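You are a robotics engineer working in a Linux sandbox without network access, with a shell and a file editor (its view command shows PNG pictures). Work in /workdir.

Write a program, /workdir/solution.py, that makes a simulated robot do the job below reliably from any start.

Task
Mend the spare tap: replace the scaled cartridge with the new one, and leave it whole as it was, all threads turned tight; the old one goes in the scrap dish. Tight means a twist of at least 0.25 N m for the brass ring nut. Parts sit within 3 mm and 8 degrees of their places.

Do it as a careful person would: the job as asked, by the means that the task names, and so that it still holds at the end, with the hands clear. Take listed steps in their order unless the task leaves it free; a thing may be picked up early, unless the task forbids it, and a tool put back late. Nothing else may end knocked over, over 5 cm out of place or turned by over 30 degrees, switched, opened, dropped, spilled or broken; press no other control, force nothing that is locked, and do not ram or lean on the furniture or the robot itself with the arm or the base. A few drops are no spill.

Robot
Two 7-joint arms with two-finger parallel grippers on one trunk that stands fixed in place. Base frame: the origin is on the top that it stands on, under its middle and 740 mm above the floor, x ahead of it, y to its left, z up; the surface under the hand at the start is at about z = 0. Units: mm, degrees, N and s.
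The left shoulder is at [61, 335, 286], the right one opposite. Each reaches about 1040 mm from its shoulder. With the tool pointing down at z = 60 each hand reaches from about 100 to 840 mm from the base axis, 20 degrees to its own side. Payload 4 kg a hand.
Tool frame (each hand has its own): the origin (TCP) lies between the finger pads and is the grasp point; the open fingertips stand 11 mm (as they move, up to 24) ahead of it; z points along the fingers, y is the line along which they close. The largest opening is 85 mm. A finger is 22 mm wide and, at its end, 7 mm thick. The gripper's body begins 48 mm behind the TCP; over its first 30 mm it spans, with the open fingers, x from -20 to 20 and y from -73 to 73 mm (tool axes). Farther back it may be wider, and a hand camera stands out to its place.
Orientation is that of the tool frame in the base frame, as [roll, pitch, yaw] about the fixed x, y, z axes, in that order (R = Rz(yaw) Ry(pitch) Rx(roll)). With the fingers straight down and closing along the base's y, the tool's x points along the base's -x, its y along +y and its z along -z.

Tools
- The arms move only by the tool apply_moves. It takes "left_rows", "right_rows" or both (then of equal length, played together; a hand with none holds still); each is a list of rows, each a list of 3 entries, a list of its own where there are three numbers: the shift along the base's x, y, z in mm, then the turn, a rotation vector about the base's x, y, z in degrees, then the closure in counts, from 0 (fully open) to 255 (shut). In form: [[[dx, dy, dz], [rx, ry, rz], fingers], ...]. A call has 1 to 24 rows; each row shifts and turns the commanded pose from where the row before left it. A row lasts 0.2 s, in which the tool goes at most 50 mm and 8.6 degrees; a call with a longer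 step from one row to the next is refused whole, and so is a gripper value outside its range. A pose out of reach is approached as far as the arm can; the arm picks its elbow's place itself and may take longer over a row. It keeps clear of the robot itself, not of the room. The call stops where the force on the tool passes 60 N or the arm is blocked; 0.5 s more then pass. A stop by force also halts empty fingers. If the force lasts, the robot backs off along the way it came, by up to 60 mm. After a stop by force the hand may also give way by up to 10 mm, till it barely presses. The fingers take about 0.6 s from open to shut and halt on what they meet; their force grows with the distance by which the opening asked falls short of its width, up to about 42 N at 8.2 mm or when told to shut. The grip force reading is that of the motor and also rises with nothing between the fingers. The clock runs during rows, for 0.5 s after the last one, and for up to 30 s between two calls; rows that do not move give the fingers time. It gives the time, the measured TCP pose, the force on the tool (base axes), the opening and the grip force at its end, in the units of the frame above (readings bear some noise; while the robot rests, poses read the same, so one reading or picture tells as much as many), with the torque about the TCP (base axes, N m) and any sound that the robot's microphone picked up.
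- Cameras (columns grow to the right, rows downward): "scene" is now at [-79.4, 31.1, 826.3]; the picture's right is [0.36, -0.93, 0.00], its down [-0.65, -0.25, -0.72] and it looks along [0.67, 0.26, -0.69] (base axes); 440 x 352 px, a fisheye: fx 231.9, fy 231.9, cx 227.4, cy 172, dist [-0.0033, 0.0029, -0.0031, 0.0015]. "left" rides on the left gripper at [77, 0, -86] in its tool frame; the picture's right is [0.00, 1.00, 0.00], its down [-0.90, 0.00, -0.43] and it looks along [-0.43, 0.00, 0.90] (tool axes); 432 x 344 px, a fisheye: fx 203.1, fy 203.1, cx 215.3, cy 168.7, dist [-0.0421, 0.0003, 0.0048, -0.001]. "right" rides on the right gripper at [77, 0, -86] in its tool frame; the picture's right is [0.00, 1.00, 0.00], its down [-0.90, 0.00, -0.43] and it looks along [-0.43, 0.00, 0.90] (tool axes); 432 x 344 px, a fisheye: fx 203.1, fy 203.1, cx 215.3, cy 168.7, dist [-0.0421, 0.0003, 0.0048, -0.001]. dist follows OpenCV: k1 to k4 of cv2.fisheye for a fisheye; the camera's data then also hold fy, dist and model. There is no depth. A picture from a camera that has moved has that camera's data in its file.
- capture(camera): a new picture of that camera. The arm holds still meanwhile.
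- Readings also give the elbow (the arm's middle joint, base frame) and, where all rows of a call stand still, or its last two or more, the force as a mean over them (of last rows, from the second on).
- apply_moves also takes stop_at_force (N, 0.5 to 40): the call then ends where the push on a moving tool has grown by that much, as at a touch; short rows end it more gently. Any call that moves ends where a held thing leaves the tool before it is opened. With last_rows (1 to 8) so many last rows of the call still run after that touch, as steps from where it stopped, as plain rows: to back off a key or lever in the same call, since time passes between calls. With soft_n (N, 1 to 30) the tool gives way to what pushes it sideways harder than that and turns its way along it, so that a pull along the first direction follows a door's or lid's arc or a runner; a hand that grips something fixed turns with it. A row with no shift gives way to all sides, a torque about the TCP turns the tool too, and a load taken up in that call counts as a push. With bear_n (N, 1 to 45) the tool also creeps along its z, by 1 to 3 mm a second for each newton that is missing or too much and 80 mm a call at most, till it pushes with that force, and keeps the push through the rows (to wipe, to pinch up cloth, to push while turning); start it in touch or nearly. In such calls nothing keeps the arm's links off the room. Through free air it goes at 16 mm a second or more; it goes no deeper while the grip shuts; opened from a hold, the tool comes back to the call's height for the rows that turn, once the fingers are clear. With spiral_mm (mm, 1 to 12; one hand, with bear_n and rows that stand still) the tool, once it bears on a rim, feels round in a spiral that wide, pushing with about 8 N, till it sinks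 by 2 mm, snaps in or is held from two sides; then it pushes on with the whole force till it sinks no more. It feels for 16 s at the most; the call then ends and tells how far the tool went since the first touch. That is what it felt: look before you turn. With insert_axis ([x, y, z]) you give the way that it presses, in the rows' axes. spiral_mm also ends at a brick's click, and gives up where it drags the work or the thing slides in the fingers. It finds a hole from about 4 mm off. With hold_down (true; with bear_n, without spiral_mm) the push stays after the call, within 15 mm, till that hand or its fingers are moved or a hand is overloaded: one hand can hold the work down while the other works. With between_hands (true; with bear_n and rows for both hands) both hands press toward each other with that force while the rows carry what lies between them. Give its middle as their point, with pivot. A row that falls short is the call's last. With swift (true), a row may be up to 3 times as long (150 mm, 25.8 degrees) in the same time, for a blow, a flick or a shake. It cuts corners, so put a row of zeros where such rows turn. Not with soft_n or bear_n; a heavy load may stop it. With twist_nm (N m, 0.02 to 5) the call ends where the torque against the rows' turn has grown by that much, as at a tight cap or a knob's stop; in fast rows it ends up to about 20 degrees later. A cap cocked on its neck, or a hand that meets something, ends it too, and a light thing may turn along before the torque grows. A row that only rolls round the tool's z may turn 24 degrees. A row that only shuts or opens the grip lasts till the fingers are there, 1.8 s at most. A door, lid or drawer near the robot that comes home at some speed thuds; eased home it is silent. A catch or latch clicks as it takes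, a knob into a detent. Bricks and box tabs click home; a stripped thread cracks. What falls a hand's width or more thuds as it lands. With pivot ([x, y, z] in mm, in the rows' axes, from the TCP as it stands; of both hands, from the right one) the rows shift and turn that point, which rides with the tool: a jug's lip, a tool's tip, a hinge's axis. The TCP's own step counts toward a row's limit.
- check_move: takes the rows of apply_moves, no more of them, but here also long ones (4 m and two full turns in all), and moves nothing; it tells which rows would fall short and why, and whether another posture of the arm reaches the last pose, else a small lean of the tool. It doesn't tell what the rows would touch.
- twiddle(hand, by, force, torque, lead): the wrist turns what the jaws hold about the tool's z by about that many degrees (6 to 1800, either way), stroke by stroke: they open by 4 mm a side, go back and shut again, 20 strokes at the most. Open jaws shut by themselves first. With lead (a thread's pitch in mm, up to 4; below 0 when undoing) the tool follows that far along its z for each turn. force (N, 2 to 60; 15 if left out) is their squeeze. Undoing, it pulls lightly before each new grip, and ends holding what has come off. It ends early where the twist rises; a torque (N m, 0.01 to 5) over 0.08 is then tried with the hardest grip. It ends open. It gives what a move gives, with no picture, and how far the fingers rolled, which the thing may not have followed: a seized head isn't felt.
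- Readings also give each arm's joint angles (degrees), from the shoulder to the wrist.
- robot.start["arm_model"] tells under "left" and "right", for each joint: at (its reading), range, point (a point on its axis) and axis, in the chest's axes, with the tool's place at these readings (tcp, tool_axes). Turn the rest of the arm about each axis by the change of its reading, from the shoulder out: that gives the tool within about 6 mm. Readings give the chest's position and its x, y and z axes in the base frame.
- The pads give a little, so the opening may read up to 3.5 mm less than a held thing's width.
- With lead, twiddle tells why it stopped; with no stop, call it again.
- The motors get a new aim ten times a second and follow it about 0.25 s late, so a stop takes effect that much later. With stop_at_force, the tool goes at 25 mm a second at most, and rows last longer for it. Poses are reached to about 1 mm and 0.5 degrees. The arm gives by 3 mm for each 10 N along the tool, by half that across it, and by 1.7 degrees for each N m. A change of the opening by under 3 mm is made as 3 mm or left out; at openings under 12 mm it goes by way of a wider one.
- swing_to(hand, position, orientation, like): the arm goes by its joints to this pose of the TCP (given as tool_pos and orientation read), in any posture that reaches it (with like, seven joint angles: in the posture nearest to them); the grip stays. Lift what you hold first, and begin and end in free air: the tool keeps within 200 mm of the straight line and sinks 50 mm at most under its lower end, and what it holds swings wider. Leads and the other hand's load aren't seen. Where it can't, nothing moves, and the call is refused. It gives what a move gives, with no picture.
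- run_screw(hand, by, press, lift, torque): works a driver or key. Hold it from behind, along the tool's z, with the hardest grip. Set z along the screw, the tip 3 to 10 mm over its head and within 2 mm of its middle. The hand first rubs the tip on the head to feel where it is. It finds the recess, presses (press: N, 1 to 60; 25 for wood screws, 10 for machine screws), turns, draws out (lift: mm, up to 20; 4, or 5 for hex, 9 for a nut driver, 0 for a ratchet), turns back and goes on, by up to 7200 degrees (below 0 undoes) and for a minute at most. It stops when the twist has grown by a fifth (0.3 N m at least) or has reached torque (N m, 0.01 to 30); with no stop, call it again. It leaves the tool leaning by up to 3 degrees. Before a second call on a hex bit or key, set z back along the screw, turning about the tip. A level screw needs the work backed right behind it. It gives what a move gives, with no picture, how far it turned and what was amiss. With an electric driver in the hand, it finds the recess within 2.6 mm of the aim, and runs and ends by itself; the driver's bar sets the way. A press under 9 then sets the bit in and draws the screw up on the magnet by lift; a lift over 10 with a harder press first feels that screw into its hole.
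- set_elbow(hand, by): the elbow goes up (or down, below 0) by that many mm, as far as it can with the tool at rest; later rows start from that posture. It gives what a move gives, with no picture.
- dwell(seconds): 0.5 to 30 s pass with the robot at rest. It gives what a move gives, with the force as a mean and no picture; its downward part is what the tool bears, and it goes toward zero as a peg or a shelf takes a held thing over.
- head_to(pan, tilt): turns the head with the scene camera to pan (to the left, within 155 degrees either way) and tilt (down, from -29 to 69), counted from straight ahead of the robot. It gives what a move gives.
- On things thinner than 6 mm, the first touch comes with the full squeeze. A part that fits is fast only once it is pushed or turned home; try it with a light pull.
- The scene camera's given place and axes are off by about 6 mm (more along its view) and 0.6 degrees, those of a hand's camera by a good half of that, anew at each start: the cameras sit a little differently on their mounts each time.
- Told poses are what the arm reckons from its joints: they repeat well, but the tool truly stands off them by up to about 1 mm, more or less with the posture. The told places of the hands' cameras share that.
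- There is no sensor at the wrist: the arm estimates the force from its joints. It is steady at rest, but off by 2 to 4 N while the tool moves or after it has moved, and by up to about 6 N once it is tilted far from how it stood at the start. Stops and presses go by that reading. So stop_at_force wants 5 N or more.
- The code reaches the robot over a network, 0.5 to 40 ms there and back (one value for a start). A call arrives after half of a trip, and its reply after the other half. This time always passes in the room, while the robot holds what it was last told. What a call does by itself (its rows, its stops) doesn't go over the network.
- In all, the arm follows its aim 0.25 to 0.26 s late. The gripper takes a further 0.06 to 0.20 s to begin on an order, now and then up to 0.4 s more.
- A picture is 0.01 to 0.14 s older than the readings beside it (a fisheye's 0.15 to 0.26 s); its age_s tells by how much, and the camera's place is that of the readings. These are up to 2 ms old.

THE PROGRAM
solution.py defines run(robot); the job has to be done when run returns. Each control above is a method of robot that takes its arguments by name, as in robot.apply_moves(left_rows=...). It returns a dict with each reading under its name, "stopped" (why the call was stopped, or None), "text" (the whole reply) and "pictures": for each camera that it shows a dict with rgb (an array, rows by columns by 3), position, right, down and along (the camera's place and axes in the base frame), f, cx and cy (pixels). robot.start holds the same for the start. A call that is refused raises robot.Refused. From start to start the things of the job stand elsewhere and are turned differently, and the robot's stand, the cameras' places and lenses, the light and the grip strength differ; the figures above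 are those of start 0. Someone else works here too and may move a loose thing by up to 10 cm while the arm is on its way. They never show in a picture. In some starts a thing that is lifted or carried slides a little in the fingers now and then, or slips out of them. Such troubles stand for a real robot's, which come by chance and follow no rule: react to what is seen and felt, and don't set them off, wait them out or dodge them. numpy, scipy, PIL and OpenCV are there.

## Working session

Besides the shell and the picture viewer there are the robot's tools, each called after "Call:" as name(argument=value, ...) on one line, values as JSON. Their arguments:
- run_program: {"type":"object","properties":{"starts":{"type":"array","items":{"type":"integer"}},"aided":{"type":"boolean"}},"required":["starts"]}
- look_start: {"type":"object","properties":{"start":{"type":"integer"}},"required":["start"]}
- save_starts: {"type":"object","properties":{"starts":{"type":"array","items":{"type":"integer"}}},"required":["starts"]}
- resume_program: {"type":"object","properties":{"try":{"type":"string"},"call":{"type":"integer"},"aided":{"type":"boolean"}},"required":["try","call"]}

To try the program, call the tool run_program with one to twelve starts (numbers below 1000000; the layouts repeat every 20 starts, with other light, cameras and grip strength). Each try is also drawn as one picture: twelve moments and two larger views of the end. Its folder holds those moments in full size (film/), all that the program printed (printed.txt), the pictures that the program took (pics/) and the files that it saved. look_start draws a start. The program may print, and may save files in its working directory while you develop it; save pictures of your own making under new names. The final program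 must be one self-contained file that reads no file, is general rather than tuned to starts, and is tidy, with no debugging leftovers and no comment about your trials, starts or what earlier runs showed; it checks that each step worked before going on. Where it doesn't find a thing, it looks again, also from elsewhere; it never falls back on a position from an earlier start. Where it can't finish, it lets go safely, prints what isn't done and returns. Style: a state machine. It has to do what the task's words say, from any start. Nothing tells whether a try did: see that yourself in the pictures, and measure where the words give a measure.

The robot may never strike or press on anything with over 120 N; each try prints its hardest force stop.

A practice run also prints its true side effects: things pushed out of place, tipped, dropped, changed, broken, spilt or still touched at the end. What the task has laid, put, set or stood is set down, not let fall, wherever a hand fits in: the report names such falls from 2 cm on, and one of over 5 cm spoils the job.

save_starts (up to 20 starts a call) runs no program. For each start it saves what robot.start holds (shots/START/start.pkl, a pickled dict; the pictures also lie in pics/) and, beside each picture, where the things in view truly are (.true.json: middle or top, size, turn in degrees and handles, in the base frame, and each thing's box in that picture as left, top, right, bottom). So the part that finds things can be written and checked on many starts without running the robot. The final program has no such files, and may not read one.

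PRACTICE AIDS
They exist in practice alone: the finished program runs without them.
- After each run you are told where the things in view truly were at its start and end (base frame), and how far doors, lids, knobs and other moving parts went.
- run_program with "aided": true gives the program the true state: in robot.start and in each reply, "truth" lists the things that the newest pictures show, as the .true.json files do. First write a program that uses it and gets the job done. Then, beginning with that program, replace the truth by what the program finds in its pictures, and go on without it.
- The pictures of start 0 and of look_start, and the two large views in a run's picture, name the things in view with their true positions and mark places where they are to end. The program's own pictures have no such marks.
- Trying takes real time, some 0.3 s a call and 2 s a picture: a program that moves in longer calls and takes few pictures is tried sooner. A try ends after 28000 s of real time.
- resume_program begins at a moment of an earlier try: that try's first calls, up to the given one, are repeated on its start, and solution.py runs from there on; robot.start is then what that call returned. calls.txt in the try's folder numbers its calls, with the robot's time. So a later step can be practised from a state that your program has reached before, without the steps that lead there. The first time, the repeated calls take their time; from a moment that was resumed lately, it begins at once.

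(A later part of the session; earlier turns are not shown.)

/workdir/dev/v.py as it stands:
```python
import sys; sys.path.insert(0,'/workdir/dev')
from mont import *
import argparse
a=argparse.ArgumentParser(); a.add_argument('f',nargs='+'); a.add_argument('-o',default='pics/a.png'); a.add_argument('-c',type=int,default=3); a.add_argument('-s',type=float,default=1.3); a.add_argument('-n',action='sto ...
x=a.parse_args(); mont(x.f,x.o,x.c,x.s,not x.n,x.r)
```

Call:
run_program(starts=[458,459,460,461,462,463,464,465,466,467])

```text
start 458: the program ran to its end; ended at 654 s after 418 calls; force stops 0; side effects: none; picture: runs/046_start458/film.png
truly, at the start (base frame, mm): spare mixer tap middle [230.0, 44.0, 52.0], turned -90.0 degrees; new cartridge middle [323.0, 254.0, 41.0], turned 90.0 degrees; chrome dome cover middle [230.0, 79.0, 111.0], turned -90.0 degrees; mixer handle middle [230.0, 44.0, 149.0], turned -90.0 degrees; scrap dish top [362.0, -189.0, 4.0], turned -109.0 degrees; spare tap leaflet middle [570.0, -68.0, 133.0], turned -86.0 degrees; scrap dish middle [362.0, -189.0, 13.0], turned -109.0 degrees; cartridge board middle [281.0, 251.0, 4.0], turned -77.0 degrees
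truly, at the end (base frame, mm): spare mixer tap middle [230.0, 44.0, 52.0], turned -90.0 degrees; new cartridge middle [231.0, 79.0, 113.0], turned 30.0 degrees; chrome dome cover middle [230.0, 79.0, 111.0], turned 168.0 degrees; mixer handle middle [229.0, 45.0, 149.0], turned -91.0 degrees; scaled cartridge middle [356.0, -190.0, 37.0], turned -52.0 degrees; scrap dish top [362.0, -188.0, 4.0], turned -109.0 degrees; cartridge board middle [281.0, 251.0, 4.0], turned -77.0 degrees; mill crank middle [-15.0, 175.0, 13.0], turned -178.0 degrees; coarse filter middle [-15.0, -105.0, 30.0], turned -96.0 degrees; spare tap leaflet middle [570.0, -68.0, 133.0], turned -86.0 degrees; scrap dish middle [362.0, -188.0, 13.0], turned -109.0 degrees
take_off (ring nut): the part slipped out of the fingers
scrap (scaled cartridge): the part slipped out of the fingers
The ring nut took a twist of 0.60 N m.
The tap is mended.

start 459: the program ran to its end; ended at 572 s after 357 calls; force stops 0; side effects: none; picture: runs/046_start459/film.png
truly, at the start (base frame, mm): spare mixer tap middle [394.0, -9.0, 52.0], turned -91.0 degrees; new cartridge middle [367.0, 237.0, 41.0], turned -178.0 degrees; chrome dome cover middle [395.0, 26.0, 111.0], turned -91.0 degrees; mixer handle middle [394.0, -8.0, 149.0], turned -91.0 degrees; scrap dish top [356.0, -203.0, 4.0], turned -112.0 degrees; cartridge board middle [400.0, 207.0, 4.0], turned -106.0 degrees; scrap dish middle [356.0, -203.0, 13.0], turned -112.0 degrees; spare tap leaflet middle [616.0, -63.0, 133.0], turned -85.0 degrees
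truly, at the end (base frame, mm): spare mixer tap middle [394.0, -8.0, 52.0], turned -91.0 degrees; new cartridge middle [395.0, 27.0, 113.0], turned 122.0 degrees; chrome dome cover middle [395.0, 26.0, 111.0], turned 168.0 degrees; mixer handle middle [394.0, -8.0, 149.0], turned -92.0 degrees; scaled cartridge middle [355.0, -204.0, 37.0], turned -149.0 degrees; scrap dish top [356.0, -203.0, 4.0], turned -112.0 degrees; spare tap leaflet middle [616.0, -63.0, 133.0], turned -85.0 degrees; cartridge board middle [400.0, 207.0, 4.0], turned -106.0 degrees; scrap dish middle [356.0, -203.0, 13.0], turned -112.0 degrees
The ring nut took a twist of 0.55 N m.
The tap is mended.

start 460: the program ran to its end; ended at 670 s after 420 calls; force stops 0; side effects: none; picture: runs/046_start460/film.png
truly, at the start (base frame, mm): spare mixer tap middle [243.0, 8.0, 52.0], turned -122.0 degrees; new cartridge middle [409.0, 259.0, 41.0], turned -110.0 degrees; chrome dome cover middle [262.0, 38.0, 111.0], turned -122.0 degrees; mixer handle middle [244.0, 9.0, 149.0], turned -122.0 degrees; scrap dish top [318.0, -264.0, 4.0], turned -115.0 degrees; spare tap leaflet middle [612.0, 29.0, 133.0], turned -84.0 degrees; cartridge board middle [355.0, 259.0, 4.0], turned -99.0 degrees; scrap dish middle [318.0, -264.0, 13.0], turned -115.0 degrees
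truly, at the end (base frame, mm): spare mixer tap middle [243.0, 8.0, 52.0], turned -122.0 degrees; new cartridge middle [262.0, 38.0, 113.0], turned 162.0 degrees; chrome dome cover middle [262.0, 38.0, 111.0], turned -128.0 degrees; mixer handle middle [244.0, 9.0, 149.0], turned -122.0 degrees; scaled cartridge middle [321.0, -264.0, 37.0], turned -166.0 degrees; scrap dish top [318.0, -264.0, 4.0], turned -115.0 degrees; coarse filter middle [35.0, -105.0, 30.0], turned -95.0 degrees; cartridge board middle [355.0, 259.0, 4.0], turned -99.0 degrees; mill crank middle [35.0, 175.0, 13.0], turned -178.0 degrees; spare tap leaflet middle [612.0, 29.0, 133.0], turned -84.0 degrees; scrap dish middle [318.0, -264.0, 13.0], turned -115.0 degrees
The ring nut took a twist of 0.65 N m.
The tap is mended.

start 461: the program ran to its end; ended at 776 s after 500 calls; force stops 0; side effects: none; picture: runs/046_start461/film.png
truly, at the start (base frame, mm): spare mixer tap middle [279.0, -74.0, 52.0], turned -59.0 degrees; new cartridge middle [307.0, 182.0, 41.0], turned -118.0 degrees; chrome dome cover middle [261.0, -44.0, 111.0], turned -59.0 degrees; mixer handle middle [279.0, -74.0, 149.0], turned -59.0 degrees; scrap dish top [292.0, -314.0, 4.0], turned -117.0 degrees; cartridge board middle [330.0, 160.0, 4.0], turned -64.0 degrees; spare tap leaflet middle [575.0, -144.0, 133.0], turned -94.0 degrees; scrap dish middle [292.0, -314.0, 13.0], turned -117.0 degrees
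truly, at the end (base frame, mm): spare mixer tap middle [278.0, -74.0, 52.0], turned -58.0 degrees; new cartridge middle [261.0, -44.0, 113.0], turned -152.0 degrees; chrome dome cover middle [260.0, -44.0, 111.0], turned 64.0 degrees; mixer handle middle [278.0, -73.0, 149.0], turned -58.0 degrees; scaled cartridge middle [277.0, -310.0, 21.0], turned 64.0 degrees; scrap dish top [292.0, -314.0, 4.0], turned -117.0 degrees; cartridge board middle [330.0, 160.0, 4.0], turned -64.0 degrees; spare tap leaflet middle [575.0, -144.0, 133.0], turned -94.0 degrees; scrap dish middle [292.0, -314.0, 13.0], turned -117.0 degrees; coarse filter middle [-15.0, -205.0, 30.0], turned -96.0 degrees; mill crank middle [-15.0, 75.0, 13.0], turned -178.0 degrees
scrap (scaled cartridge): the part slipped out of the fingers
The ring nut took a twist of 0.63 N m.
press (dome cover): it is not home
The tap is mended.

start 462: the program ran to its end; ended at 577 s after 353 calls; force stops 0; side effects: none; picture: runs/046_start462/film.png
truly, at the start (base frame, mm): spare mixer tap middle [291.0, 27.0, 52.0], turned -116.0 degrees; new cartridge middle [267.0, 287.0, 41.0], turned 57.0 degrees; chrome dome cover middle [306.0, 58.0, 111.0], turned -116.0 degrees; mixer handle middle [291.0, 27.0, 149.0], turned -116.0 degrees; scrap dish top [300.0, -264.0, 4.0], turned -80.0 degrees; spare tap leaflet middle [531.0, 58.0, 133.0], turned -90.0 degrees; cartridge board middle [201.0, 271.0, 4.0], turned -108.0 degrees; scrap dish middle [300.0, -264.0, 13.0], turned -80.0 degrees
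truly, at the end (base frame, mm): spare mixer tap middle [291.0, 27.0, 52.0], turned -116.0 degrees; new cartridge middle [307.0, 58.0, 113.0], turned -39.0 degrees; chrome dome cover middle [306.0, 58.0, 111.0], turned 168.0 degrees; mixer handle middle [291.0, 27.0, 149.0], turned -116.0 degrees; scaled cartridge middle [313.0, -259.0, 37.0], turned -164.0 degrees; scrap dish top [300.0, -264.0, 4.0], turned -80.0 degrees; spare tap leaflet middle [531.0, 58.0, 133.0], turned -90.0 degrees; cartridge board middle [201.0, 271.0, 4.0], turned -108.0 degrees
The ring nut took a twist of 0.69 N m.
The tap is mended.

start 463: the program ran to its end; ended at 601 s after 372 calls; force stops 0; side effects: none; picture: runs/046_start463/film.png
truly, at the start (base frame, mm): spare mixer tap middle [212.0, 24.0, 52.0], turned -42.0 degrees; new cartridge middle [256.0, 199.0, 41.0], turned 129.0 degrees; chrome dome cover middle [186.0, 48.0, 111.0], turned -42.0 degrees; mixer handle middle [212.0, 25.0, 149.0], turned -42.0 degrees; scrap dish top [313.0, -220.0, 4.0], turned -94.0 degrees; spare tap leaflet middle [523.0, -42.0, 133.0], turned -87.0 degrees; scrap dish middle [313.0, -220.0, 13.0], turned -94.0 degrees; cartridge board middle [305.0, 250.0, 4.0], turned -83.0 degrees
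truly, at the end (base frame, mm): spare mixer tap middle [212.0, 24.0, 52.0], turned -41.0 degrees; new cartridge middle [186.0, 48.0, 113.0], turned 93.0 degrees; chrome dome cover middle [186.0, 48.0, 111.0], turned -101.0 degrees; mixer handle middle [212.0, 25.0, 149.0], turned -41.0 degrees; scaled cartridge middle [316.0, -220.0, 37.0], turned -156.0 degrees; scrap dish top [313.0, -220.0, 4.0], turned -94.0 degrees; cartridge board middle [305.0, 250.0, 4.0], turned -83.0 degrees; spare tap leaflet middle [523.0, -42.0, 133.0], turned -87.0 degrees; coarse filter middle [-65.0, -105.0, 30.0], turned -95.0 degrees; mill crank middle [-65.0, 175.0, 13.0], turned -178.0 degrees; scrap dish middle [313.0, -220.0, 13.0], turned -94.0 degrees
The ring nut took a twist of 0.81 N m.
The tap is mended.

start 464: the program ran to its end; ended at 602 s after 372 calls; force stops 0; side effects: none; picture: runs/046_start464/film.png
truly, at the start (base frame, mm): spare mixer tap middle [249.0, 45.0, 52.0], turned -119.0 degrees; new cartridge middle [401.0, 278.0, 41.0], turned -140.0 degrees; chrome dome cover middle [266.0, 75.0, 111.0], turned -119.0 degrees; mixer handle middle [249.0, 45.0, 149.0], turned -119.0 degrees; scrap dish top [388.0, -219.0, 4.0], turned -87.0 degrees; scrap dish middle [388.0, -219.0, 13.0], turned -87.0 degrees; spare tap leaflet middle [640.0, -57.0, 133.0], turned -87.0 degrees; cartridge board middle [371.0, 271.0, 4.0], turned -99.0 degrees
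truly, at the end (base frame, mm): spare mixer tap middle [249.0, 45.0, 52.0], turned -119.0 degrees; new cartridge middle [266.0, 75.0, 113.0], turned 137.0 degrees; chrome dome cover middle [266.0, 76.0, 111.0], turned 160.0 degrees; mixer handle middle [249.0, 46.0, 149.0], turned -121.0 degrees; scaled cartridge middle [391.0, -220.0, 37.0], turned -159.0 degrees; scrap dish top [388.0, -219.0, 4.0], turned -87.0 degrees; cartridge board middle [371.0, 271.0, 4.0], turned -99.0 degrees; mill crank middle [35.0, 175.0, 13.0], turned -178.0 degrees; coarse filter middle [35.0, -105.0, 30.0], turned -95.0 degrees
The ring nut took a twist of 0.83 N m.
The tap is mended.

start 465: the program ran to its end; ended at 570 s after 354 calls; force stops 0; side effects: none; picture: runs/046_start465/film.png
truly, at the start (base frame, mm): spare mixer tap middle [430.0, -9.0, 52.0], turned -101.0 degrees; new cartridge middle [328.0, 231.0, 41.0], turned -155.0 degrees; chrome dome cover middle [437.0, 26.0, 111.0], turned -101.0 degrees; mixer handle middle [430.0, -8.0, 149.0], turned -101.0 degrees; scrap dish top [377.0, -261.0, 4.0], turned -115.0 degrees; scrap dish middle [377.0, -261.0, 13.0], turned -115.0 degrees; cartridge board middle [375.0, 193.0, 4.0], turned -102.0 degrees; spare tap leaflet middle [639.0, -31.0, 133.0], turned -91.0 degrees
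truly, at the end (base frame, mm): spare mixer tap middle [430.0, -8.0, 52.0], turned -102.0 degrees; new cartridge middle [436.0, 26.0, 113.0], turned 128.0 degrees; chrome dome cover middle [437.0, 26.0, 111.0], turned 167.0 degrees; mixer handle middle [429.0, -8.0, 149.0], turned -103.0 degrees; scaled cartridge middle [376.0, -261.0, 37.0], turned -166.0 degrees; scrap dish top [377.0, -261.0, 4.0], turned -115.0 degrees; spare tap leaflet middle [639.0, -31.0, 133.0], turned -91.0 degrees; cartridge board middle [375.0, 193.0, 4.0], turned -102.0 degrees; scrap dish middle [377.0, -261.0, 13.0], turned -115.0 degrees
The ring nut took a twist of 0.78 N m.
The tap is mended.

start 466: the program ran to its end; ended at 643 s after 399 calls; force stops 0; side effects: none; picture: runs/046_start466/film.png
truly, at the start (base frame, mm): spare mixer tap middle [393.0, -23.0, 52.0], turned -127.0 degrees; new cartridge middle [463.0, 235.0, 41.0], turned 105.0 degrees; chrome dome cover middle [414.0, 5.0, 111.0], turned -127.0 degrees; mixer handle middle [393.0, -22.0, 149.0], turned -127.0 degrees; scrap dish top [339.0, -325.0, 4.0], turned -117.0 degrees; cartridge board middle [400.0, 215.0, 4.0], turned -121.0 degrees; scrap dish middle [339.0, -325.0, 13.0], turned -117.0 degrees; spare tap leaflet middle [629.0, -50.0, 133.0], turned -91.0 degrees
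truly, at the end (base frame, mm): spare mixer tap middle [393.0, -23.0, 52.0], turned -127.0 degrees; new cartridge middle [414.0, 5.0, 113.0], turned 41.0 degrees; chrome dome cover middle [414.0, 5.0, 111.0], turned 137.0 degrees; mixer handle middle [393.0, -22.0, 149.0], turned -126.0 degrees; scaled cartridge middle [339.0, -324.0, 37.0], turned -172.0 degrees; scrap dish top [339.0, -325.0, 4.0], turned -117.0 degrees; spare tap leaflet middle [629.0, -50.0, 133.0], turned -91.0 degrees; cartridge board middle [400.0, 215.0, 4.0], turned -121.0 degrees
The ring nut took a twist of 0.55 N m.
The tap is mended.

start 467: the program ran to its end; ended at 575 s after 368 calls; force stops 0; side effects: none; picture: runs/046_start467/film.png
truly, at the start (base frame, mm): spare mixer tap middle [188.0, -14.0, 52.0], turned -132.0 degrees; new cartridge middle [308.0, 241.0, 41.0], turned 139.0 degrees; chrome dome cover middle [212.0, 12.0, 111.0], turned -132.0 degrees; mixer handle middle [189.0, -14.0, 149.0], turned -132.0 degrees; scrap dish top [299.0, -288.0, 4.0], turned -67.0 degrees; spare tap leaflet middle [564.0, -93.0, 133.0], turned -82.0 degrees; cartridge board middle [320.0, 197.0, 4.0], turned -75.0 degrees
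truly, at the end (base frame, mm): spare mixer tap middle [189.0, -14.0, 52.0], turned -132.0 degrees; new cartridge middle [212.0, 12.0, 113.0], turned 31.0 degrees; chrome dome cover middle [212.0, 12.0, 111.0], turned 129.0 degrees; mixer handle middle [189.0, -13.0, 149.0], turned -133.0 degrees; scaled cartridge middle [293.0, -289.0, 37.0], turned -159.0 degrees; scrap dish top [300.0, -288.0, 4.0], turned -67.0 degrees; cartridge board middle [320.0, 197.0, 4.0], turned -75.0 degrees; coarse filter middle [-15.0, -155.0, 30.0], turned -96.0 degrees; mill crank middle [-15.0, 125.0, 13.0], turned -178.0 degrees; spare tap leaflet middle [564.0, -93.0, 133.0], turned -82.0 degrees; scrap dish middle [300.0, -288.0, 13.0], turned -67.0 degrees
The ring nut took a twist of 0.67 N m.
The tap is mended.
```

View /workdir/runs/046_start461/film.png

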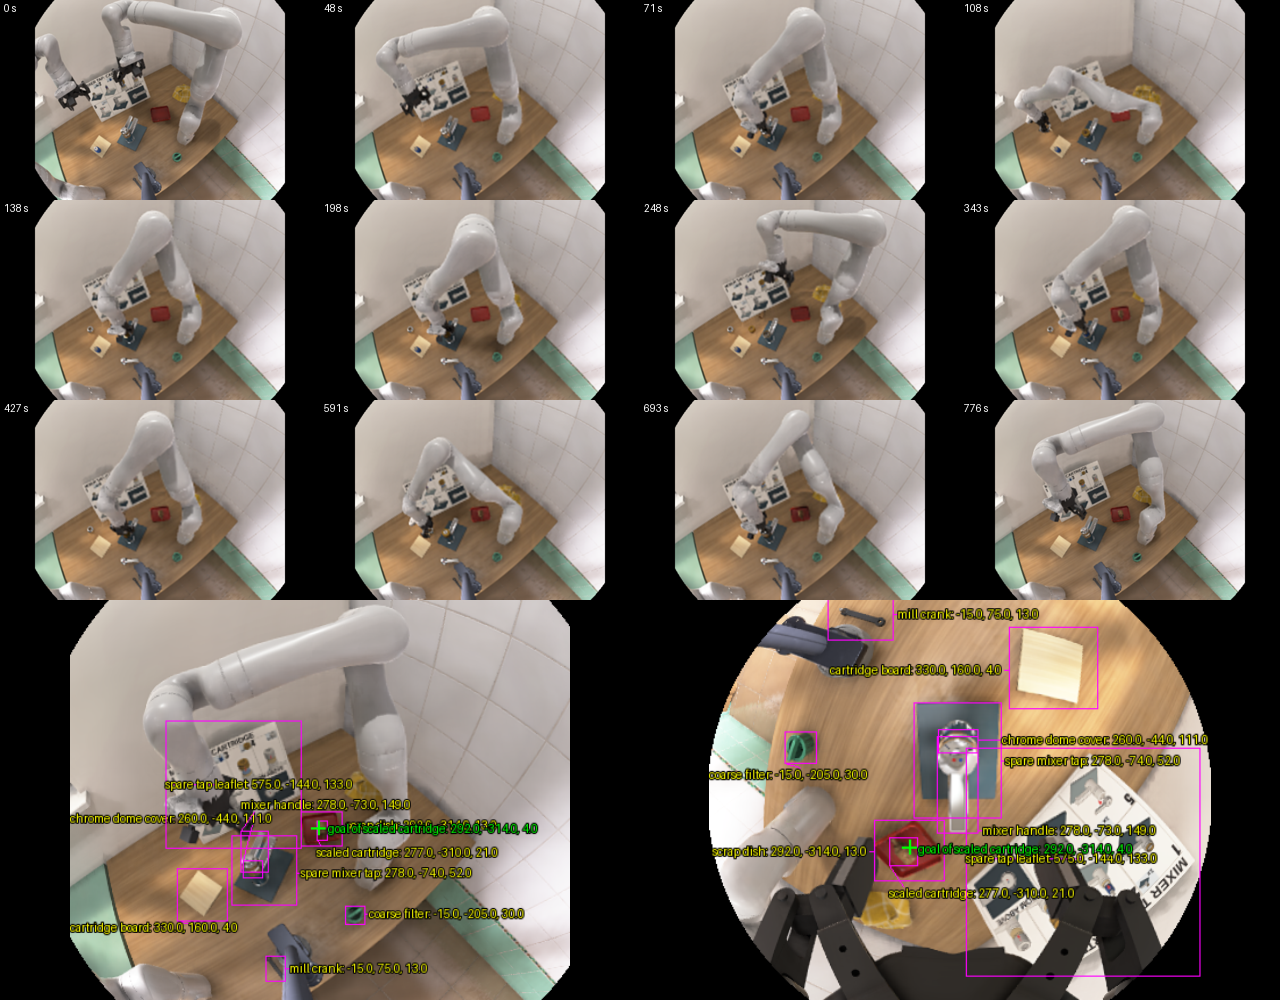

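View /workdir/runs/046_start458/film.png

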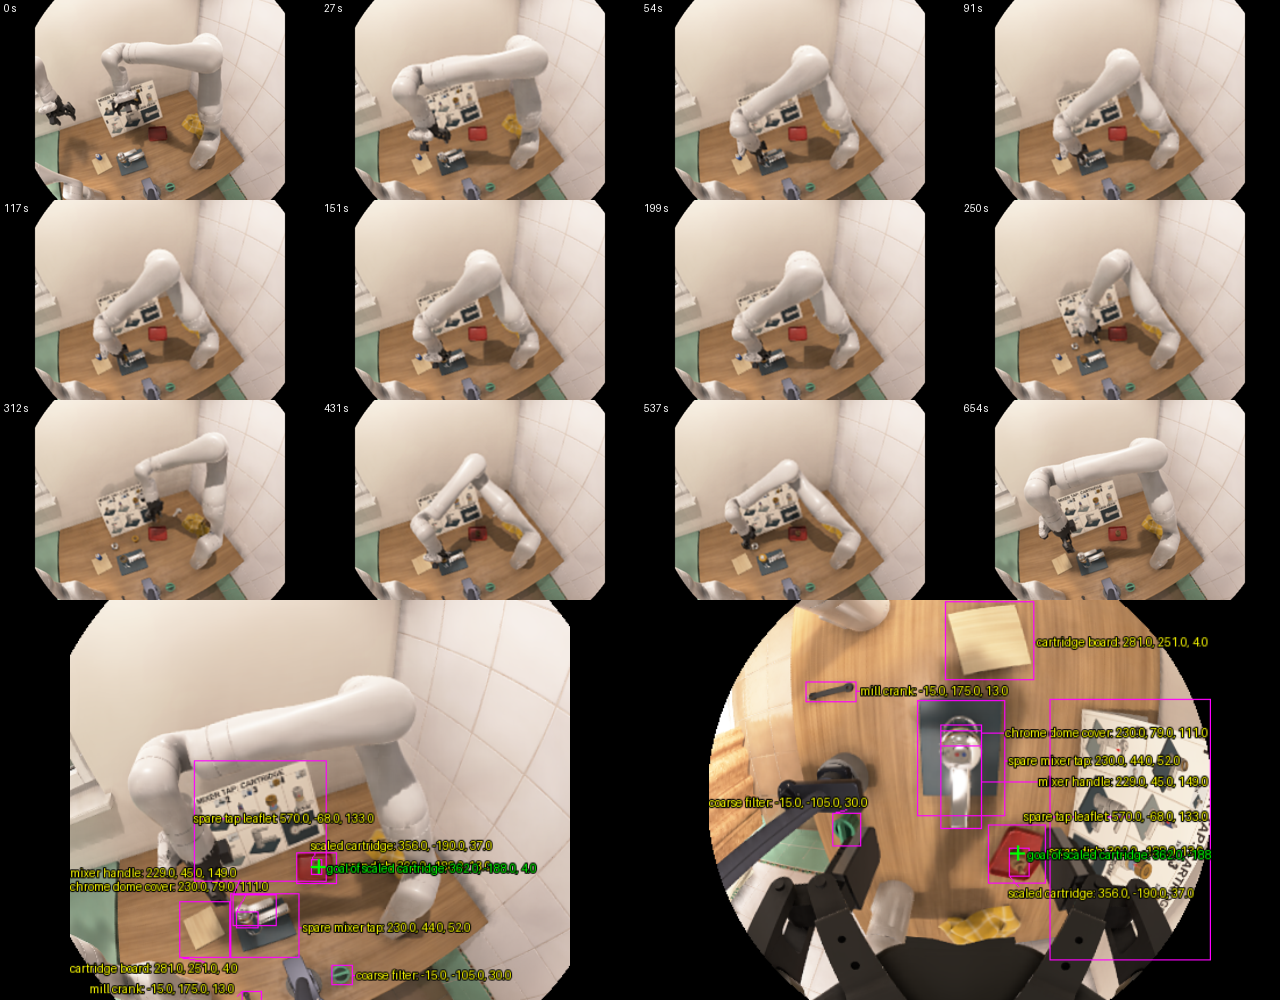

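```bash
cd /workdir; ls runs/046_start461/pics/*.png | tail -32 | xargs -n1 basename | tr '\n' ' '; tail -130 runs/046_start461/calls.txt | grep -v apply_moves | tr '\n' ';'; cat dev/mont.py
```

```text
275_right.png 278_right.png 285_right.png 287_right.png 361_right.png 372_right.png 376_right.png 383_right.png 392_right.png 396_right.png 399_right.png 421_right.png 425_right.png 429_right.png 436_right.png 438_right.png 446_right.png 457_right.png 459_right.png 477_right.png 481_right.png 484_right.png 491_right.png 493_right.png 502_right.png 512_right.png 516_right.png 520_right.png 524_right.png 526_right.png 533_right.png 542_right.png 371 574.4 s check_move;373 575.3 s check_move;376 578.0 s capture;380 586.6 s capture;383 591.5 s capture;390 602.4 s capture;392 603.6 s capture;400 617.1 s capture;410 631.6 s capture;412 632.8 s capture;418 643.0 s check_move;426 658.3 s check_move;429 660.4 s capture;433 669.1 s capture;436 674.0 s capture;443 686.4 s capture;445 687.5 s capture;453 703.5 s capture;460 713.7 s check_move;463 717.5 s capture;467 728.3 s capture;470 735.5 s capture;474 744.8 s capture;476 746.0 s capture;483 754.8 s capture;492 764.3 s capture;import sys,glob,pickle,numpy as np,cv2
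def load(f):
    if f.endswith('.pkl'):
        d=pickle.load(open(f,'rb')); return d['pic']['rgb'] if 'pic' in d else d['rgb']
    return cv2.imread(f)[:,:,::-1]
def mont(fs,out,cols=3,sc=1.5,flip=False,crop=None):
    ims=[]
    for f in fs:
        im=load(f) if isinstance(f,str) else f
        if crop: im=im[crop[1]:crop[3],crop[0]:crop[2]]
        if flip: im=im[::-1,::-1]
        im=cv2.resize(np.ascontiguousarray(im),None,fx=sc,fy=sc,interpolation=cv2.INTER_CUBIC)
        if isinstance(f,str): cv2.putText(im,f.split('/')[-1][:28],(3,14),0,0.5,(255,255,0),1)
        ims.append(im)
    h=max(i.shape[0] for i in ims); w=max(i.shape[1] for i in ims)
    rows=(len(ims)+cols-1)//cols
    M=np.zeros((h*rows,w*cols,3),np.uint8)
    for i,im in enumerate(ims): M[(i//cols)*h:(i//cols)*h+im.shape[0],(i%cols)*w:(i%cols)*w+im.shape[1]]=im
    cv2.imwrite(out,M[:,:,::-1])
```

```bash
cd /workdir; export PYTHONPATH=dev:$PYTHONPATH; rm -f pics/a.png; python3 dev/v.py runs/046_start461/pics/{429,436,438,446,457,459,491,493,502}_right.png -c 3 -s 2.2 -r 116 120 316 300
```

```text
(no output)
```

View /workdir/pics/a.png

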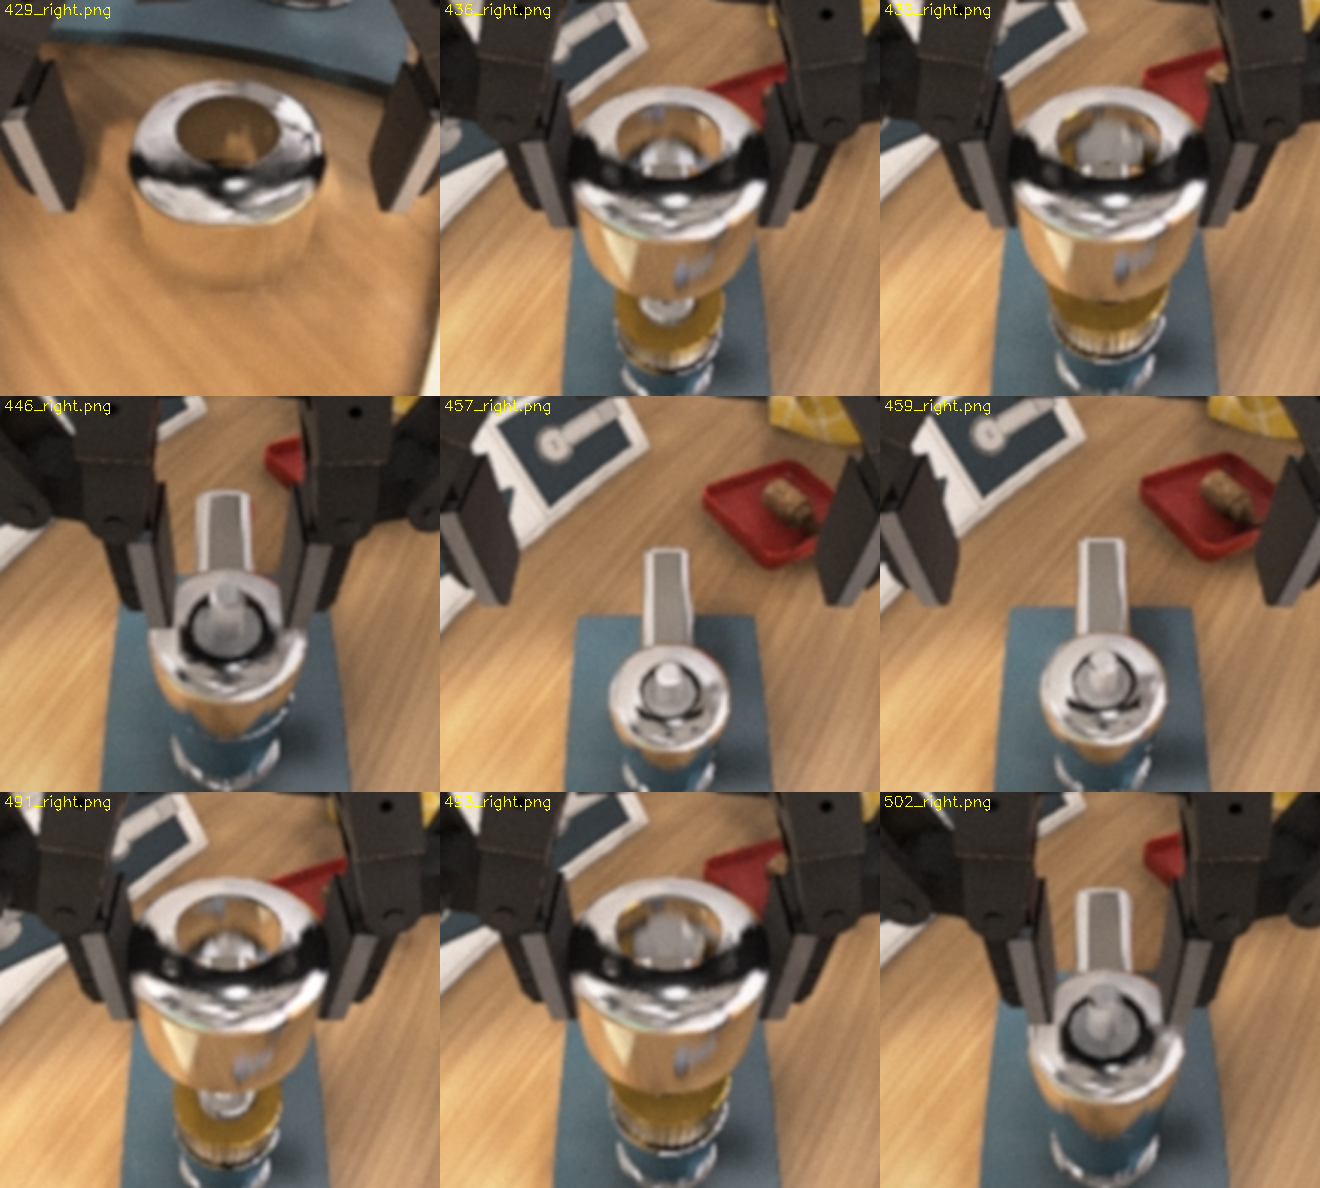

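Call:
run_program(starts=[468,469,470,471,472,473,474,475,476,477])

```text
start 468: the program ran to its end; ended at 587 s after 362 calls; force stops 0; side effects: none; picture: runs/047_start468/film.png
truly, at the start (base frame, mm): spare mixer tap middle [351.0, -3.0, 52.0], turned -117.0 degrees; new cartridge middle [278.0, 265.0, 41.0], turned -152.0 degrees; chrome dome cover middle [366.0, 28.0, 111.0], turned -117.0 degrees; mixer handle middle [351.0, -2.0, 149.0], turned -117.0 degrees; scrap dish top [363.0, -252.0, 4.0], turned -53.0 degrees; spare tap leaflet middle [591.0, -61.0, 133.0], turned -92.0 degrees; cartridge board middle [298.0, 230.0, 4.0], turned -125.0 degrees; scrap dish middle [363.0, -252.0, 13.0], turned -53.0 degrees
truly, at the end (base frame, mm): spare mixer tap middle [351.0, -2.0, 52.0], turned -117.0 degrees; new cartridge middle [367.0, 28.0, 113.0], turned 112.0 degrees; chrome dome cover middle [367.0, 29.0, 111.0], turned -122.0 degrees; mixer handle middle [351.0, -2.0, 149.0], turned -117.0 degrees; scaled cartridge middle [365.0, -251.0, 37.0], turned -165.0 degrees; scrap dish top [363.0, -252.0, 4.0], turned -53.0 degrees; spare tap leaflet middle [591.0, -61.0, 133.0], turned -92.0 degrees; cartridge board middle [298.0, 230.0, 4.0], turned -125.0 degrees; scrap dish middle [363.0, -252.0, 13.0], turned -53.0 degrees
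The ring nut took a twist of 0.75 N m.
The tap is mended.

start 469: the program ran to its end; ended at 658 s after 378 calls; force stops 0; side effects: none; picture: runs/047_start469/film.png
truly, at the start (base frame, mm): spare mixer tap middle [401.0, -9.0, 52.0], turned -61.0 degrees; new cartridge middle [418.0, 193.0, 41.0], turned -103.0 degrees; chrome dome cover middle [384.0, 21.0, 111.0], turned -61.0 degrees; mixer handle middle [401.0, -9.0, 149.0], turned -61.0 degrees; scrap dish top [354.0, -232.0, 4.0], turned -72.0 degrees; cartridge board middle [361.0, 215.0, 4.0], turned -90.0 degrees
truly, at the end (base frame, mm): spare mixer tap middle [400.0, -9.0, 52.0], turned -60.0 degrees; new cartridge middle [383.0, 20.0, 113.0], turned -131.0 degrees; chrome dome cover middle [383.0, 21.0, 111.0], turned 141.0 degrees; mixer handle middle [400.0, -9.0, 149.0], turned -61.0 degrees; scaled cartridge middle [357.0, -232.0, 37.0], turned -159.0 degrees; scrap dish top [354.0, -232.0, 4.0], turned -72.0 degrees; spare tap leaflet middle [640.0, -24.0, 133.0], turned -93.0 degrees; cartridge board middle [361.0, 215.0, 4.0], turned -90.0 degrees; scrap dish middle [354.0, -232.0, 13.0], turned -72.0 degrees
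The ring nut took a twist of 0.63 N m.
fetch (handle): the part slipped out of the fingers
The tap is mended.

start 470: the program ran to its end; ended at 572 s after 353 calls; force stops 0; side effects: none; picture: runs/047_start470/film.png
truly, at the start (base frame, mm): spare mixer tap middle [288.0, 24.0, 52.0], turned -106.0 degrees; new cartridge middle [405.0, 217.0, 41.0], turned 113.0 degrees; chrome dome cover middle [298.0, 57.0, 111.0], turned -106.0 degrees; mixer handle middle [288.0, 24.0, 149.0], turned -106.0 degrees; scrap dish top [344.0, -238.0, 4.0], turned -86.0 degrees; scrap dish middle [344.0, -238.0, 13.0], turned -86.0 degrees; cartridge board middle [362.0, 251.0, 4.0], turned -110.0 degrees; spare tap leaflet middle [612.0, 40.0, 133.0], turned -98.0 degrees; yellow tea towel middle [346.0, -487.0, 20.0], its own corners [[348.0, -471.0, 1.0], [464.0, -550.0, 2.0], [369.0, -459.0, 2.0], [209.0, -499.0, 2.0]], 20% lying open
truly, at the end (base frame, mm): spare mixer tap middle [288.0, 24.0, 52.0], turned -106.0 degrees; new cartridge middle [297.0, 58.0, 113.0], turned 40.0 degrees; chrome dome cover middle [297.0, 57.0, 111.0], turned 114.0 degrees; mixer handle middle [289.0, 24.0, 149.0], turned -105.0 degrees; scaled cartridge middle [347.0, -236.0, 37.0], turned -161.0 degrees; scrap dish top [344.0, -238.0, 4.0], turned -86.0 degrees; cartridge board middle [362.0, 251.0, 4.0], turned -110.0 degrees; spare tap leaflet middle [612.0, 40.0, 133.0], turned -98.0 degrees; coarse filter middle [35.0, -105.0, 30.0], turned -95.0 degrees; mill crank middle [35.0, 175.0, 13.0], turned -178.0 degrees; scrap dish middle [344.0, -238.0, 13.0], turned -86.0 degrees
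The ring nut took a twist of 0.62 N m.
The tap is mended.

start 471: the program ran to its end; ended at 660 s after 416 calls; force stops 0; side effects: none; picture: runs/047_start471/film.png
truly, at the start (base frame, mm): spare mixer tap middle [271.0, 34.0, 52.0], turned -57.0 degrees; new cartridge middle [481.0, 168.0, 17.0], turned 62.0 degrees; chrome dome cover middle [252.0, 63.0, 111.0], turned -57.0 degrees; mixer handle middle [271.0, 34.0, 149.0], turned -57.0 degrees; scrap dish top [330.0, -275.0, 4.0], turned -84.0 degrees; spare tap leaflet middle [614.0, 16.0, 133.0], turned -91.0 degrees; cartridge board middle [401.0, 263.0, 4.0], turned -114.0 degrees
truly, at the end (base frame, mm): spare mixer tap middle [271.0, 34.0, 52.0], turned -57.0 degrees; new cartridge middle [252.0, 63.0, 113.0], turned 127.0 degrees; chrome dome cover middle [252.0, 63.0, 111.0], turned -147.0 degrees; mixer handle middle [270.0, 34.0, 149.0], turned -59.0 degrees; scaled cartridge middle [332.0, -275.0, 37.0], turned -166.0 degrees; scrap dish top [330.0, -275.0, 4.0], turned -84.0 degrees; mill crank middle [35.0, 175.0, 13.0], turned -178.0 degrees; coarse filter middle [35.0, -105.0, 30.0], turned -96.0 degrees; cartridge board middle [401.0, 263.0, 4.0], turned -114.0 degrees; spare tap leaflet middle [614.0, 16.0, 133.0], turned -91.0 degrees
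The ring nut took a twist of 0.63 N m.
The tap is mended.

start 472: the program ran to its end; ended at 570 s after 350 calls; force stops 0; side effects: none; picture: runs/047_start472/film.png
truly, at the start (base frame, mm): spare mixer tap middle [355.0, -12.0, 52.0], turned -46.0 degrees; new cartridge middle [305.0, 198.0, 41.0], turned 48.0 degrees; chrome dome cover middle [330.0, 13.0, 111.0], turned -46.0 degrees; mixer handle middle [354.0, -12.0, 149.0], turned -46.0 degrees; scrap dish top [284.0, -234.0, 4.0], turned -125.0 degrees; cartridge board middle [350.0, 228.0, 4.0], turned -58.0 degrees; spare tap leaflet middle [599.0, -41.0, 133.0], turned -90.0 degrees; scrap dish middle [284.0, -234.0, 13.0], turned -125.0 degrees
truly, at the end (base frame, mm): spare mixer tap middle [354.0, -12.0, 52.0], turned -46.0 degrees; new cartridge middle [331.0, 13.0, 113.0], turned 26.0 degrees; chrome dome cover middle [330.0, 13.0, 111.0], turned -47.0 degrees; mixer handle middle [354.0, -11.0, 149.0], turned -46.0 degrees; scaled cartridge middle [298.0, -230.0, 37.0], turned -156.0 degrees; scrap dish top [284.0, -234.0, 4.0], turned -125.0 degrees; spare tap leaflet middle [599.0, -41.0, 133.0], turned -90.0 degrees; cartridge board middle [350.0, 228.0, 4.0], turned -58.0 degrees; scrap dish middle [284.0, -234.0, 13.0], turned -125.0 degrees
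The ring nut took a twist of 0.64 N m.
The tap is mended.

start 473: the program ran to its end; ended at 609 s after 377 calls; force stops 0; side effects: none; picture: runs/047_start473/film.png
truly, at the start (base frame, mm): spare mixer tap middle [281.0, -19.0, 52.0], turned -133.0 degrees; new cartridge middle [210.0, 259.0, 41.0], turned 58.0 degrees; chrome dome cover middle [305.0, 6.0, 111.0], turned -133.0 degrees; mixer handle middle [281.0, -19.0, 149.0], turned -133.0 degrees; scrap dish top [269.0, -252.0, 4.0], turned -60.0 degrees; spare tap leaflet middle [527.0, 52.0, 133.0], turned -93.0 degrees; cartridge board middle [239.0, 222.0, 4.0], turned -70.0 degrees; scrap dish middle [269.0, -252.0, 13.0], turned -60.0 degrees
truly, at the end (base frame, mm): spare mixer tap middle [281.0, -19.0, 52.0], turned -133.0 degrees; new cartridge middle [305.0, 6.0, 113.0], turned -3.0 degrees; chrome dome cover middle [305.0, 7.0, 111.0], turned 140.0 degrees; mixer handle middle [281.0, -18.0, 149.0], turned -133.0 degrees; scaled cartridge middle [264.0, -254.0, 37.0], turned -158.0 degrees; scrap dish top [269.0, -252.0, 4.0], turned -60.0 degrees; spare tap leaflet middle [527.0, 52.0, 133.0], turned -93.0 degrees; cartridge board middle [239.0, 222.0, 4.0], turned -70.0 degrees; scrap dish middle [269.0, -252.0, 13.0], turned -60.0 degrees
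The ring nut took a twist of 0.61 N m.
The tap is mended.

start 474: the program ran to its end; ended at 595 s after 371 calls; force stops 0; side effects: none; picture: runs/047_start474/film.png
truly, at the start (base frame, mm): spare mixer tap middle [293.0, 24.0, 52.0], turned -40.0 degrees; new cartridge middle [253.0, 250.0, 41.0], turned -112.0 degrees; chrome dome cover middle [267.0, 46.0, 111.0], turned -40.0 degrees; mixer handle middle [293.0, 24.0, 149.0], turned -40.0 degrees; scrap dish top [286.0, -271.0, 4.0], turned -83.0 degrees; spare tap leaflet middle [530.0, -6.0, 133.0], turned -92.0 degrees; cartridge board middle [276.0, 260.0, 4.0], turned -90.0 degrees; scrap dish middle [286.0, -271.0, 13.0], turned -83.0 degrees
truly, at the end (base frame, mm): spare mixer tap middle [293.0, 24.0, 52.0], turned -40.0 degrees; new cartridge middle [266.0, 47.0, 113.0], turned -136.0 degrees; chrome dome cover middle [266.0, 46.0, 111.0], turned -124.0 degrees; mixer handle middle [293.0, 24.0, 149.0], turned -40.0 degrees; scaled cartridge middle [283.0, -273.0, 37.0], turned -165.0 degrees; scrap dish top [286.0, -271.0, 4.0], turned -83.0 degrees; spare tap leaflet middle [530.0, -6.0, 133.0], turned -92.0 degrees; cartridge board middle [276.0, 260.0, 4.0], turned -90.0 degrees
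The ring nut took a twist of 0.81 N m.
The tap is mended.

start 475: the program ran to its end; ended at 580 s after 357 calls; force stops 0; side effects: none; picture: runs/047_start475/film.png
truly, at the start (base frame, mm): spare mixer tap middle [213.0, 18.0, 52.0], turned -125.0 degrees; new cartridge middle [253.0, 209.0, 41.0], turned -136.0 degrees; chrome dome cover middle [233.0, 46.0, 111.0], turned -125.0 degrees; mixer handle middle [213.0, 18.0, 149.0], turned -125.0 degrees; scrap dish top [361.0, -231.0, 4.0], turned -108.0 degrees; cartridge board middle [283.0, 259.0, 4.0], turned -68.0 degrees; spare tap leaflet middle [578.0, -27.0, 133.0], turned -95.0 degrees; scrap dish middle [361.0, -231.0, 13.0], turned -108.0 degrees
truly, at the end (base frame, mm): spare mixer tap middle [214.0, 18.0, 52.0], turned -125.0 degrees; new cartridge middle [234.0, 46.0, 113.0], turned 114.0 degrees; chrome dome cover middle [233.0, 47.0, 111.0], turned 154.0 degrees; mixer handle middle [214.0, 18.0, 149.0], turned -125.0 degrees; scaled cartridge middle [361.0, -232.0, 37.0], turned -160.0 degrees; scrap dish top [361.0, -231.0, 4.0], turned -108.0 degrees; cartridge board middle [283.0, 259.0, 4.0], turned -68.0 degrees; coarse filter middle [-15.0, -105.0, 30.0], turned -96.0 degrees; spare tap leaflet middle [578.0, -27.0, 133.0], turned -95.0 degrees; mill crank middle [-15.0, 175.0, 13.0], turned -178.0 degrees; scrap dish middle [361.0, -231.0, 13.0], turned -108.0 degrees
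The ring nut took a twist of 0.60 N m.
The tap is mended.

start 476: the program ran to its end; ended at 634 s after 381 calls; force stops 0; side effects: none; picture: runs/047_start476/film.png
truly, at the start (base frame, mm): spare mixer tap middle [275.0, 35.0, 52.0], turned -152.0 degrees; new cartridge middle [417.0, 231.0, 41.0], turned 115.0 degrees; chrome dome cover middle [306.0, 52.0, 111.0], turned -152.0 degrees; mixer handle middle [276.0, 36.0, 149.0], turned -152.0 degrees; scrap dish top [412.0, -253.0, 4.0], turned -84.0 degrees; spare tap leaflet middle [621.0, -44.0, 133.0], turned -86.0 degrees; scrap dish middle [412.0, -253.0, 13.0], turned -84.0 degrees; cartridge board middle [385.0, 259.0, 4.0], turned -88.0 degrees
truly, at the end (base frame, mm): spare mixer tap middle [275.0, 35.0, 52.0], turned -152.0 degrees; new cartridge middle [307.0, 51.0, 113.0], turned 2.0 degrees; chrome dome cover middle [306.0, 52.0, 111.0], turned 109.0 degrees; mixer handle middle [276.0, 36.0, 149.0], turned -152.0 degrees; scaled cartridge middle [415.0, -252.0, 37.0], turned -167.0 degrees; scrap dish top [412.0, -253.0, 4.0], turned -84.0 degrees; cartridge board middle [385.0, 259.0, 4.0], turned -88.0 degrees; spare tap leaflet middle [621.0, -44.0, 133.0], turned -86.0 degrees; coarse filter middle [35.0, -105.0, 30.0], turned -96.0 degrees; mill crank middle [35.0, 175.0, 13.0], turned -178.0 degrees
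The ring nut took a twist of 0.54 N m.
The tap is mended.

start 477: the program ran to its end; ended at 572 s after 350 calls; force stops 0; side effects: none; picture: runs/047_start477/film.png
truly, at the start (base frame, mm): spare mixer tap middle [391.0, -108.0, 52.0], turned -71.0 degrees; new cartridge middle [356.0, 189.0, 41.0], turned -159.0 degrees; chrome dome cover middle [380.0, -75.0, 111.0], turned -71.0 degrees; mixer handle middle [391.0, -108.0, 149.0], turned -71.0 degrees; scrap dish top [346.0, -324.0, 4.0], turned -86.0 degrees; spare tap leaflet middle [617.0, -119.0, 133.0], turned -95.0 degrees; scrap dish middle [346.0, -324.0, 13.0], turned -86.0 degrees
truly, at the end (base frame, mm): spare mixer tap middle [391.0, -108.0, 52.0], turned -71.0 degrees; new cartridge middle [379.0, -75.0, 113.0], turned 163.0 degrees; chrome dome cover middle [379.0, -75.0, 111.0], turned -169.0 degrees; mixer handle middle [390.0, -108.0, 149.0], turned -71.0 degrees; scaled cartridge middle [349.0, -324.0, 37.0], turned -177.0 degrees; scrap dish top [346.0, -324.0, 4.0], turned -86.0 degrees; spare tap leaflet middle [617.0, -119.0, 133.0], turned -95.0 degrees; cartridge board middle [338.0, 133.0, 4.0], turned -71.0 degrees; scrap dish middle [346.0, -324.0, 13.0], turned -86.0 degrees
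The ring nut took a twist of 0.82 N m.
The tap is mended.
```

View /workdir/runs/047_start469/film.png

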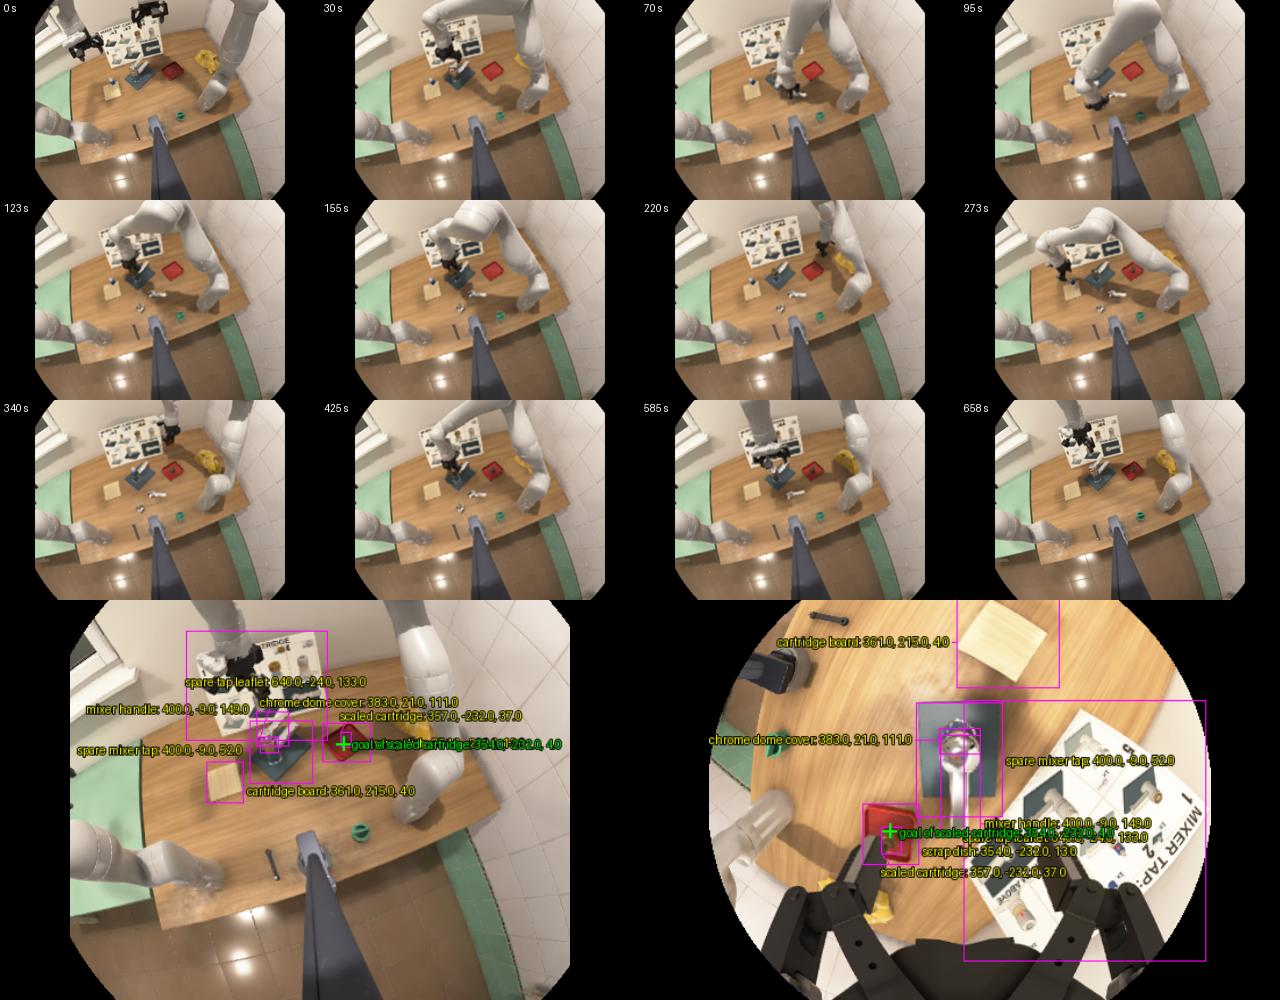

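```bash
cd /workdir; md5sum solution.py runs/046_start458/solution.py runs/047_start477/solution.py; grep -h "twist" runs/04[67]_*/printed.txt | sort | sed -n '1p;$p'; grep -l "mended" runs/04[67]_*/printed.txt | wc -l; grep -vE "twist|mended" runs/04[67]_*/printed.txt; grep -cE "DEV|pickle|truth" solution.py; tail -3 solution.py
```

```text
79fbe7980e02b4de6fe7d9a42af54baa  solution.py
79fbe7980e02b4de6fe7d9a42af54baa  runs/046_start458/solution.py
79fbe7980e02b4de6fe7d9a42af54baa  runs/047_start477/solution.py
The ring nut took a twist of 0.54 N m.
The ring nut took a twist of 0.83 N m.
20
runs/046_start458/printed.txt:take_off (ring nut): the part slipped out of the fingers
runs/046_start458/printed.txt:scrap (scaled cartridge): the part slipped out of the fingers
runs/046_start461/printed.txt:scrap (scaled cartridge): the part slipped out of the fingers
runs/046_start461/printed.txt:press (dome cover): it is not home
runs/047_start469/printed.txt:fetch (handle): the part slipped out of the fingers
0

def run(robot):
    Job(robot).run()
```

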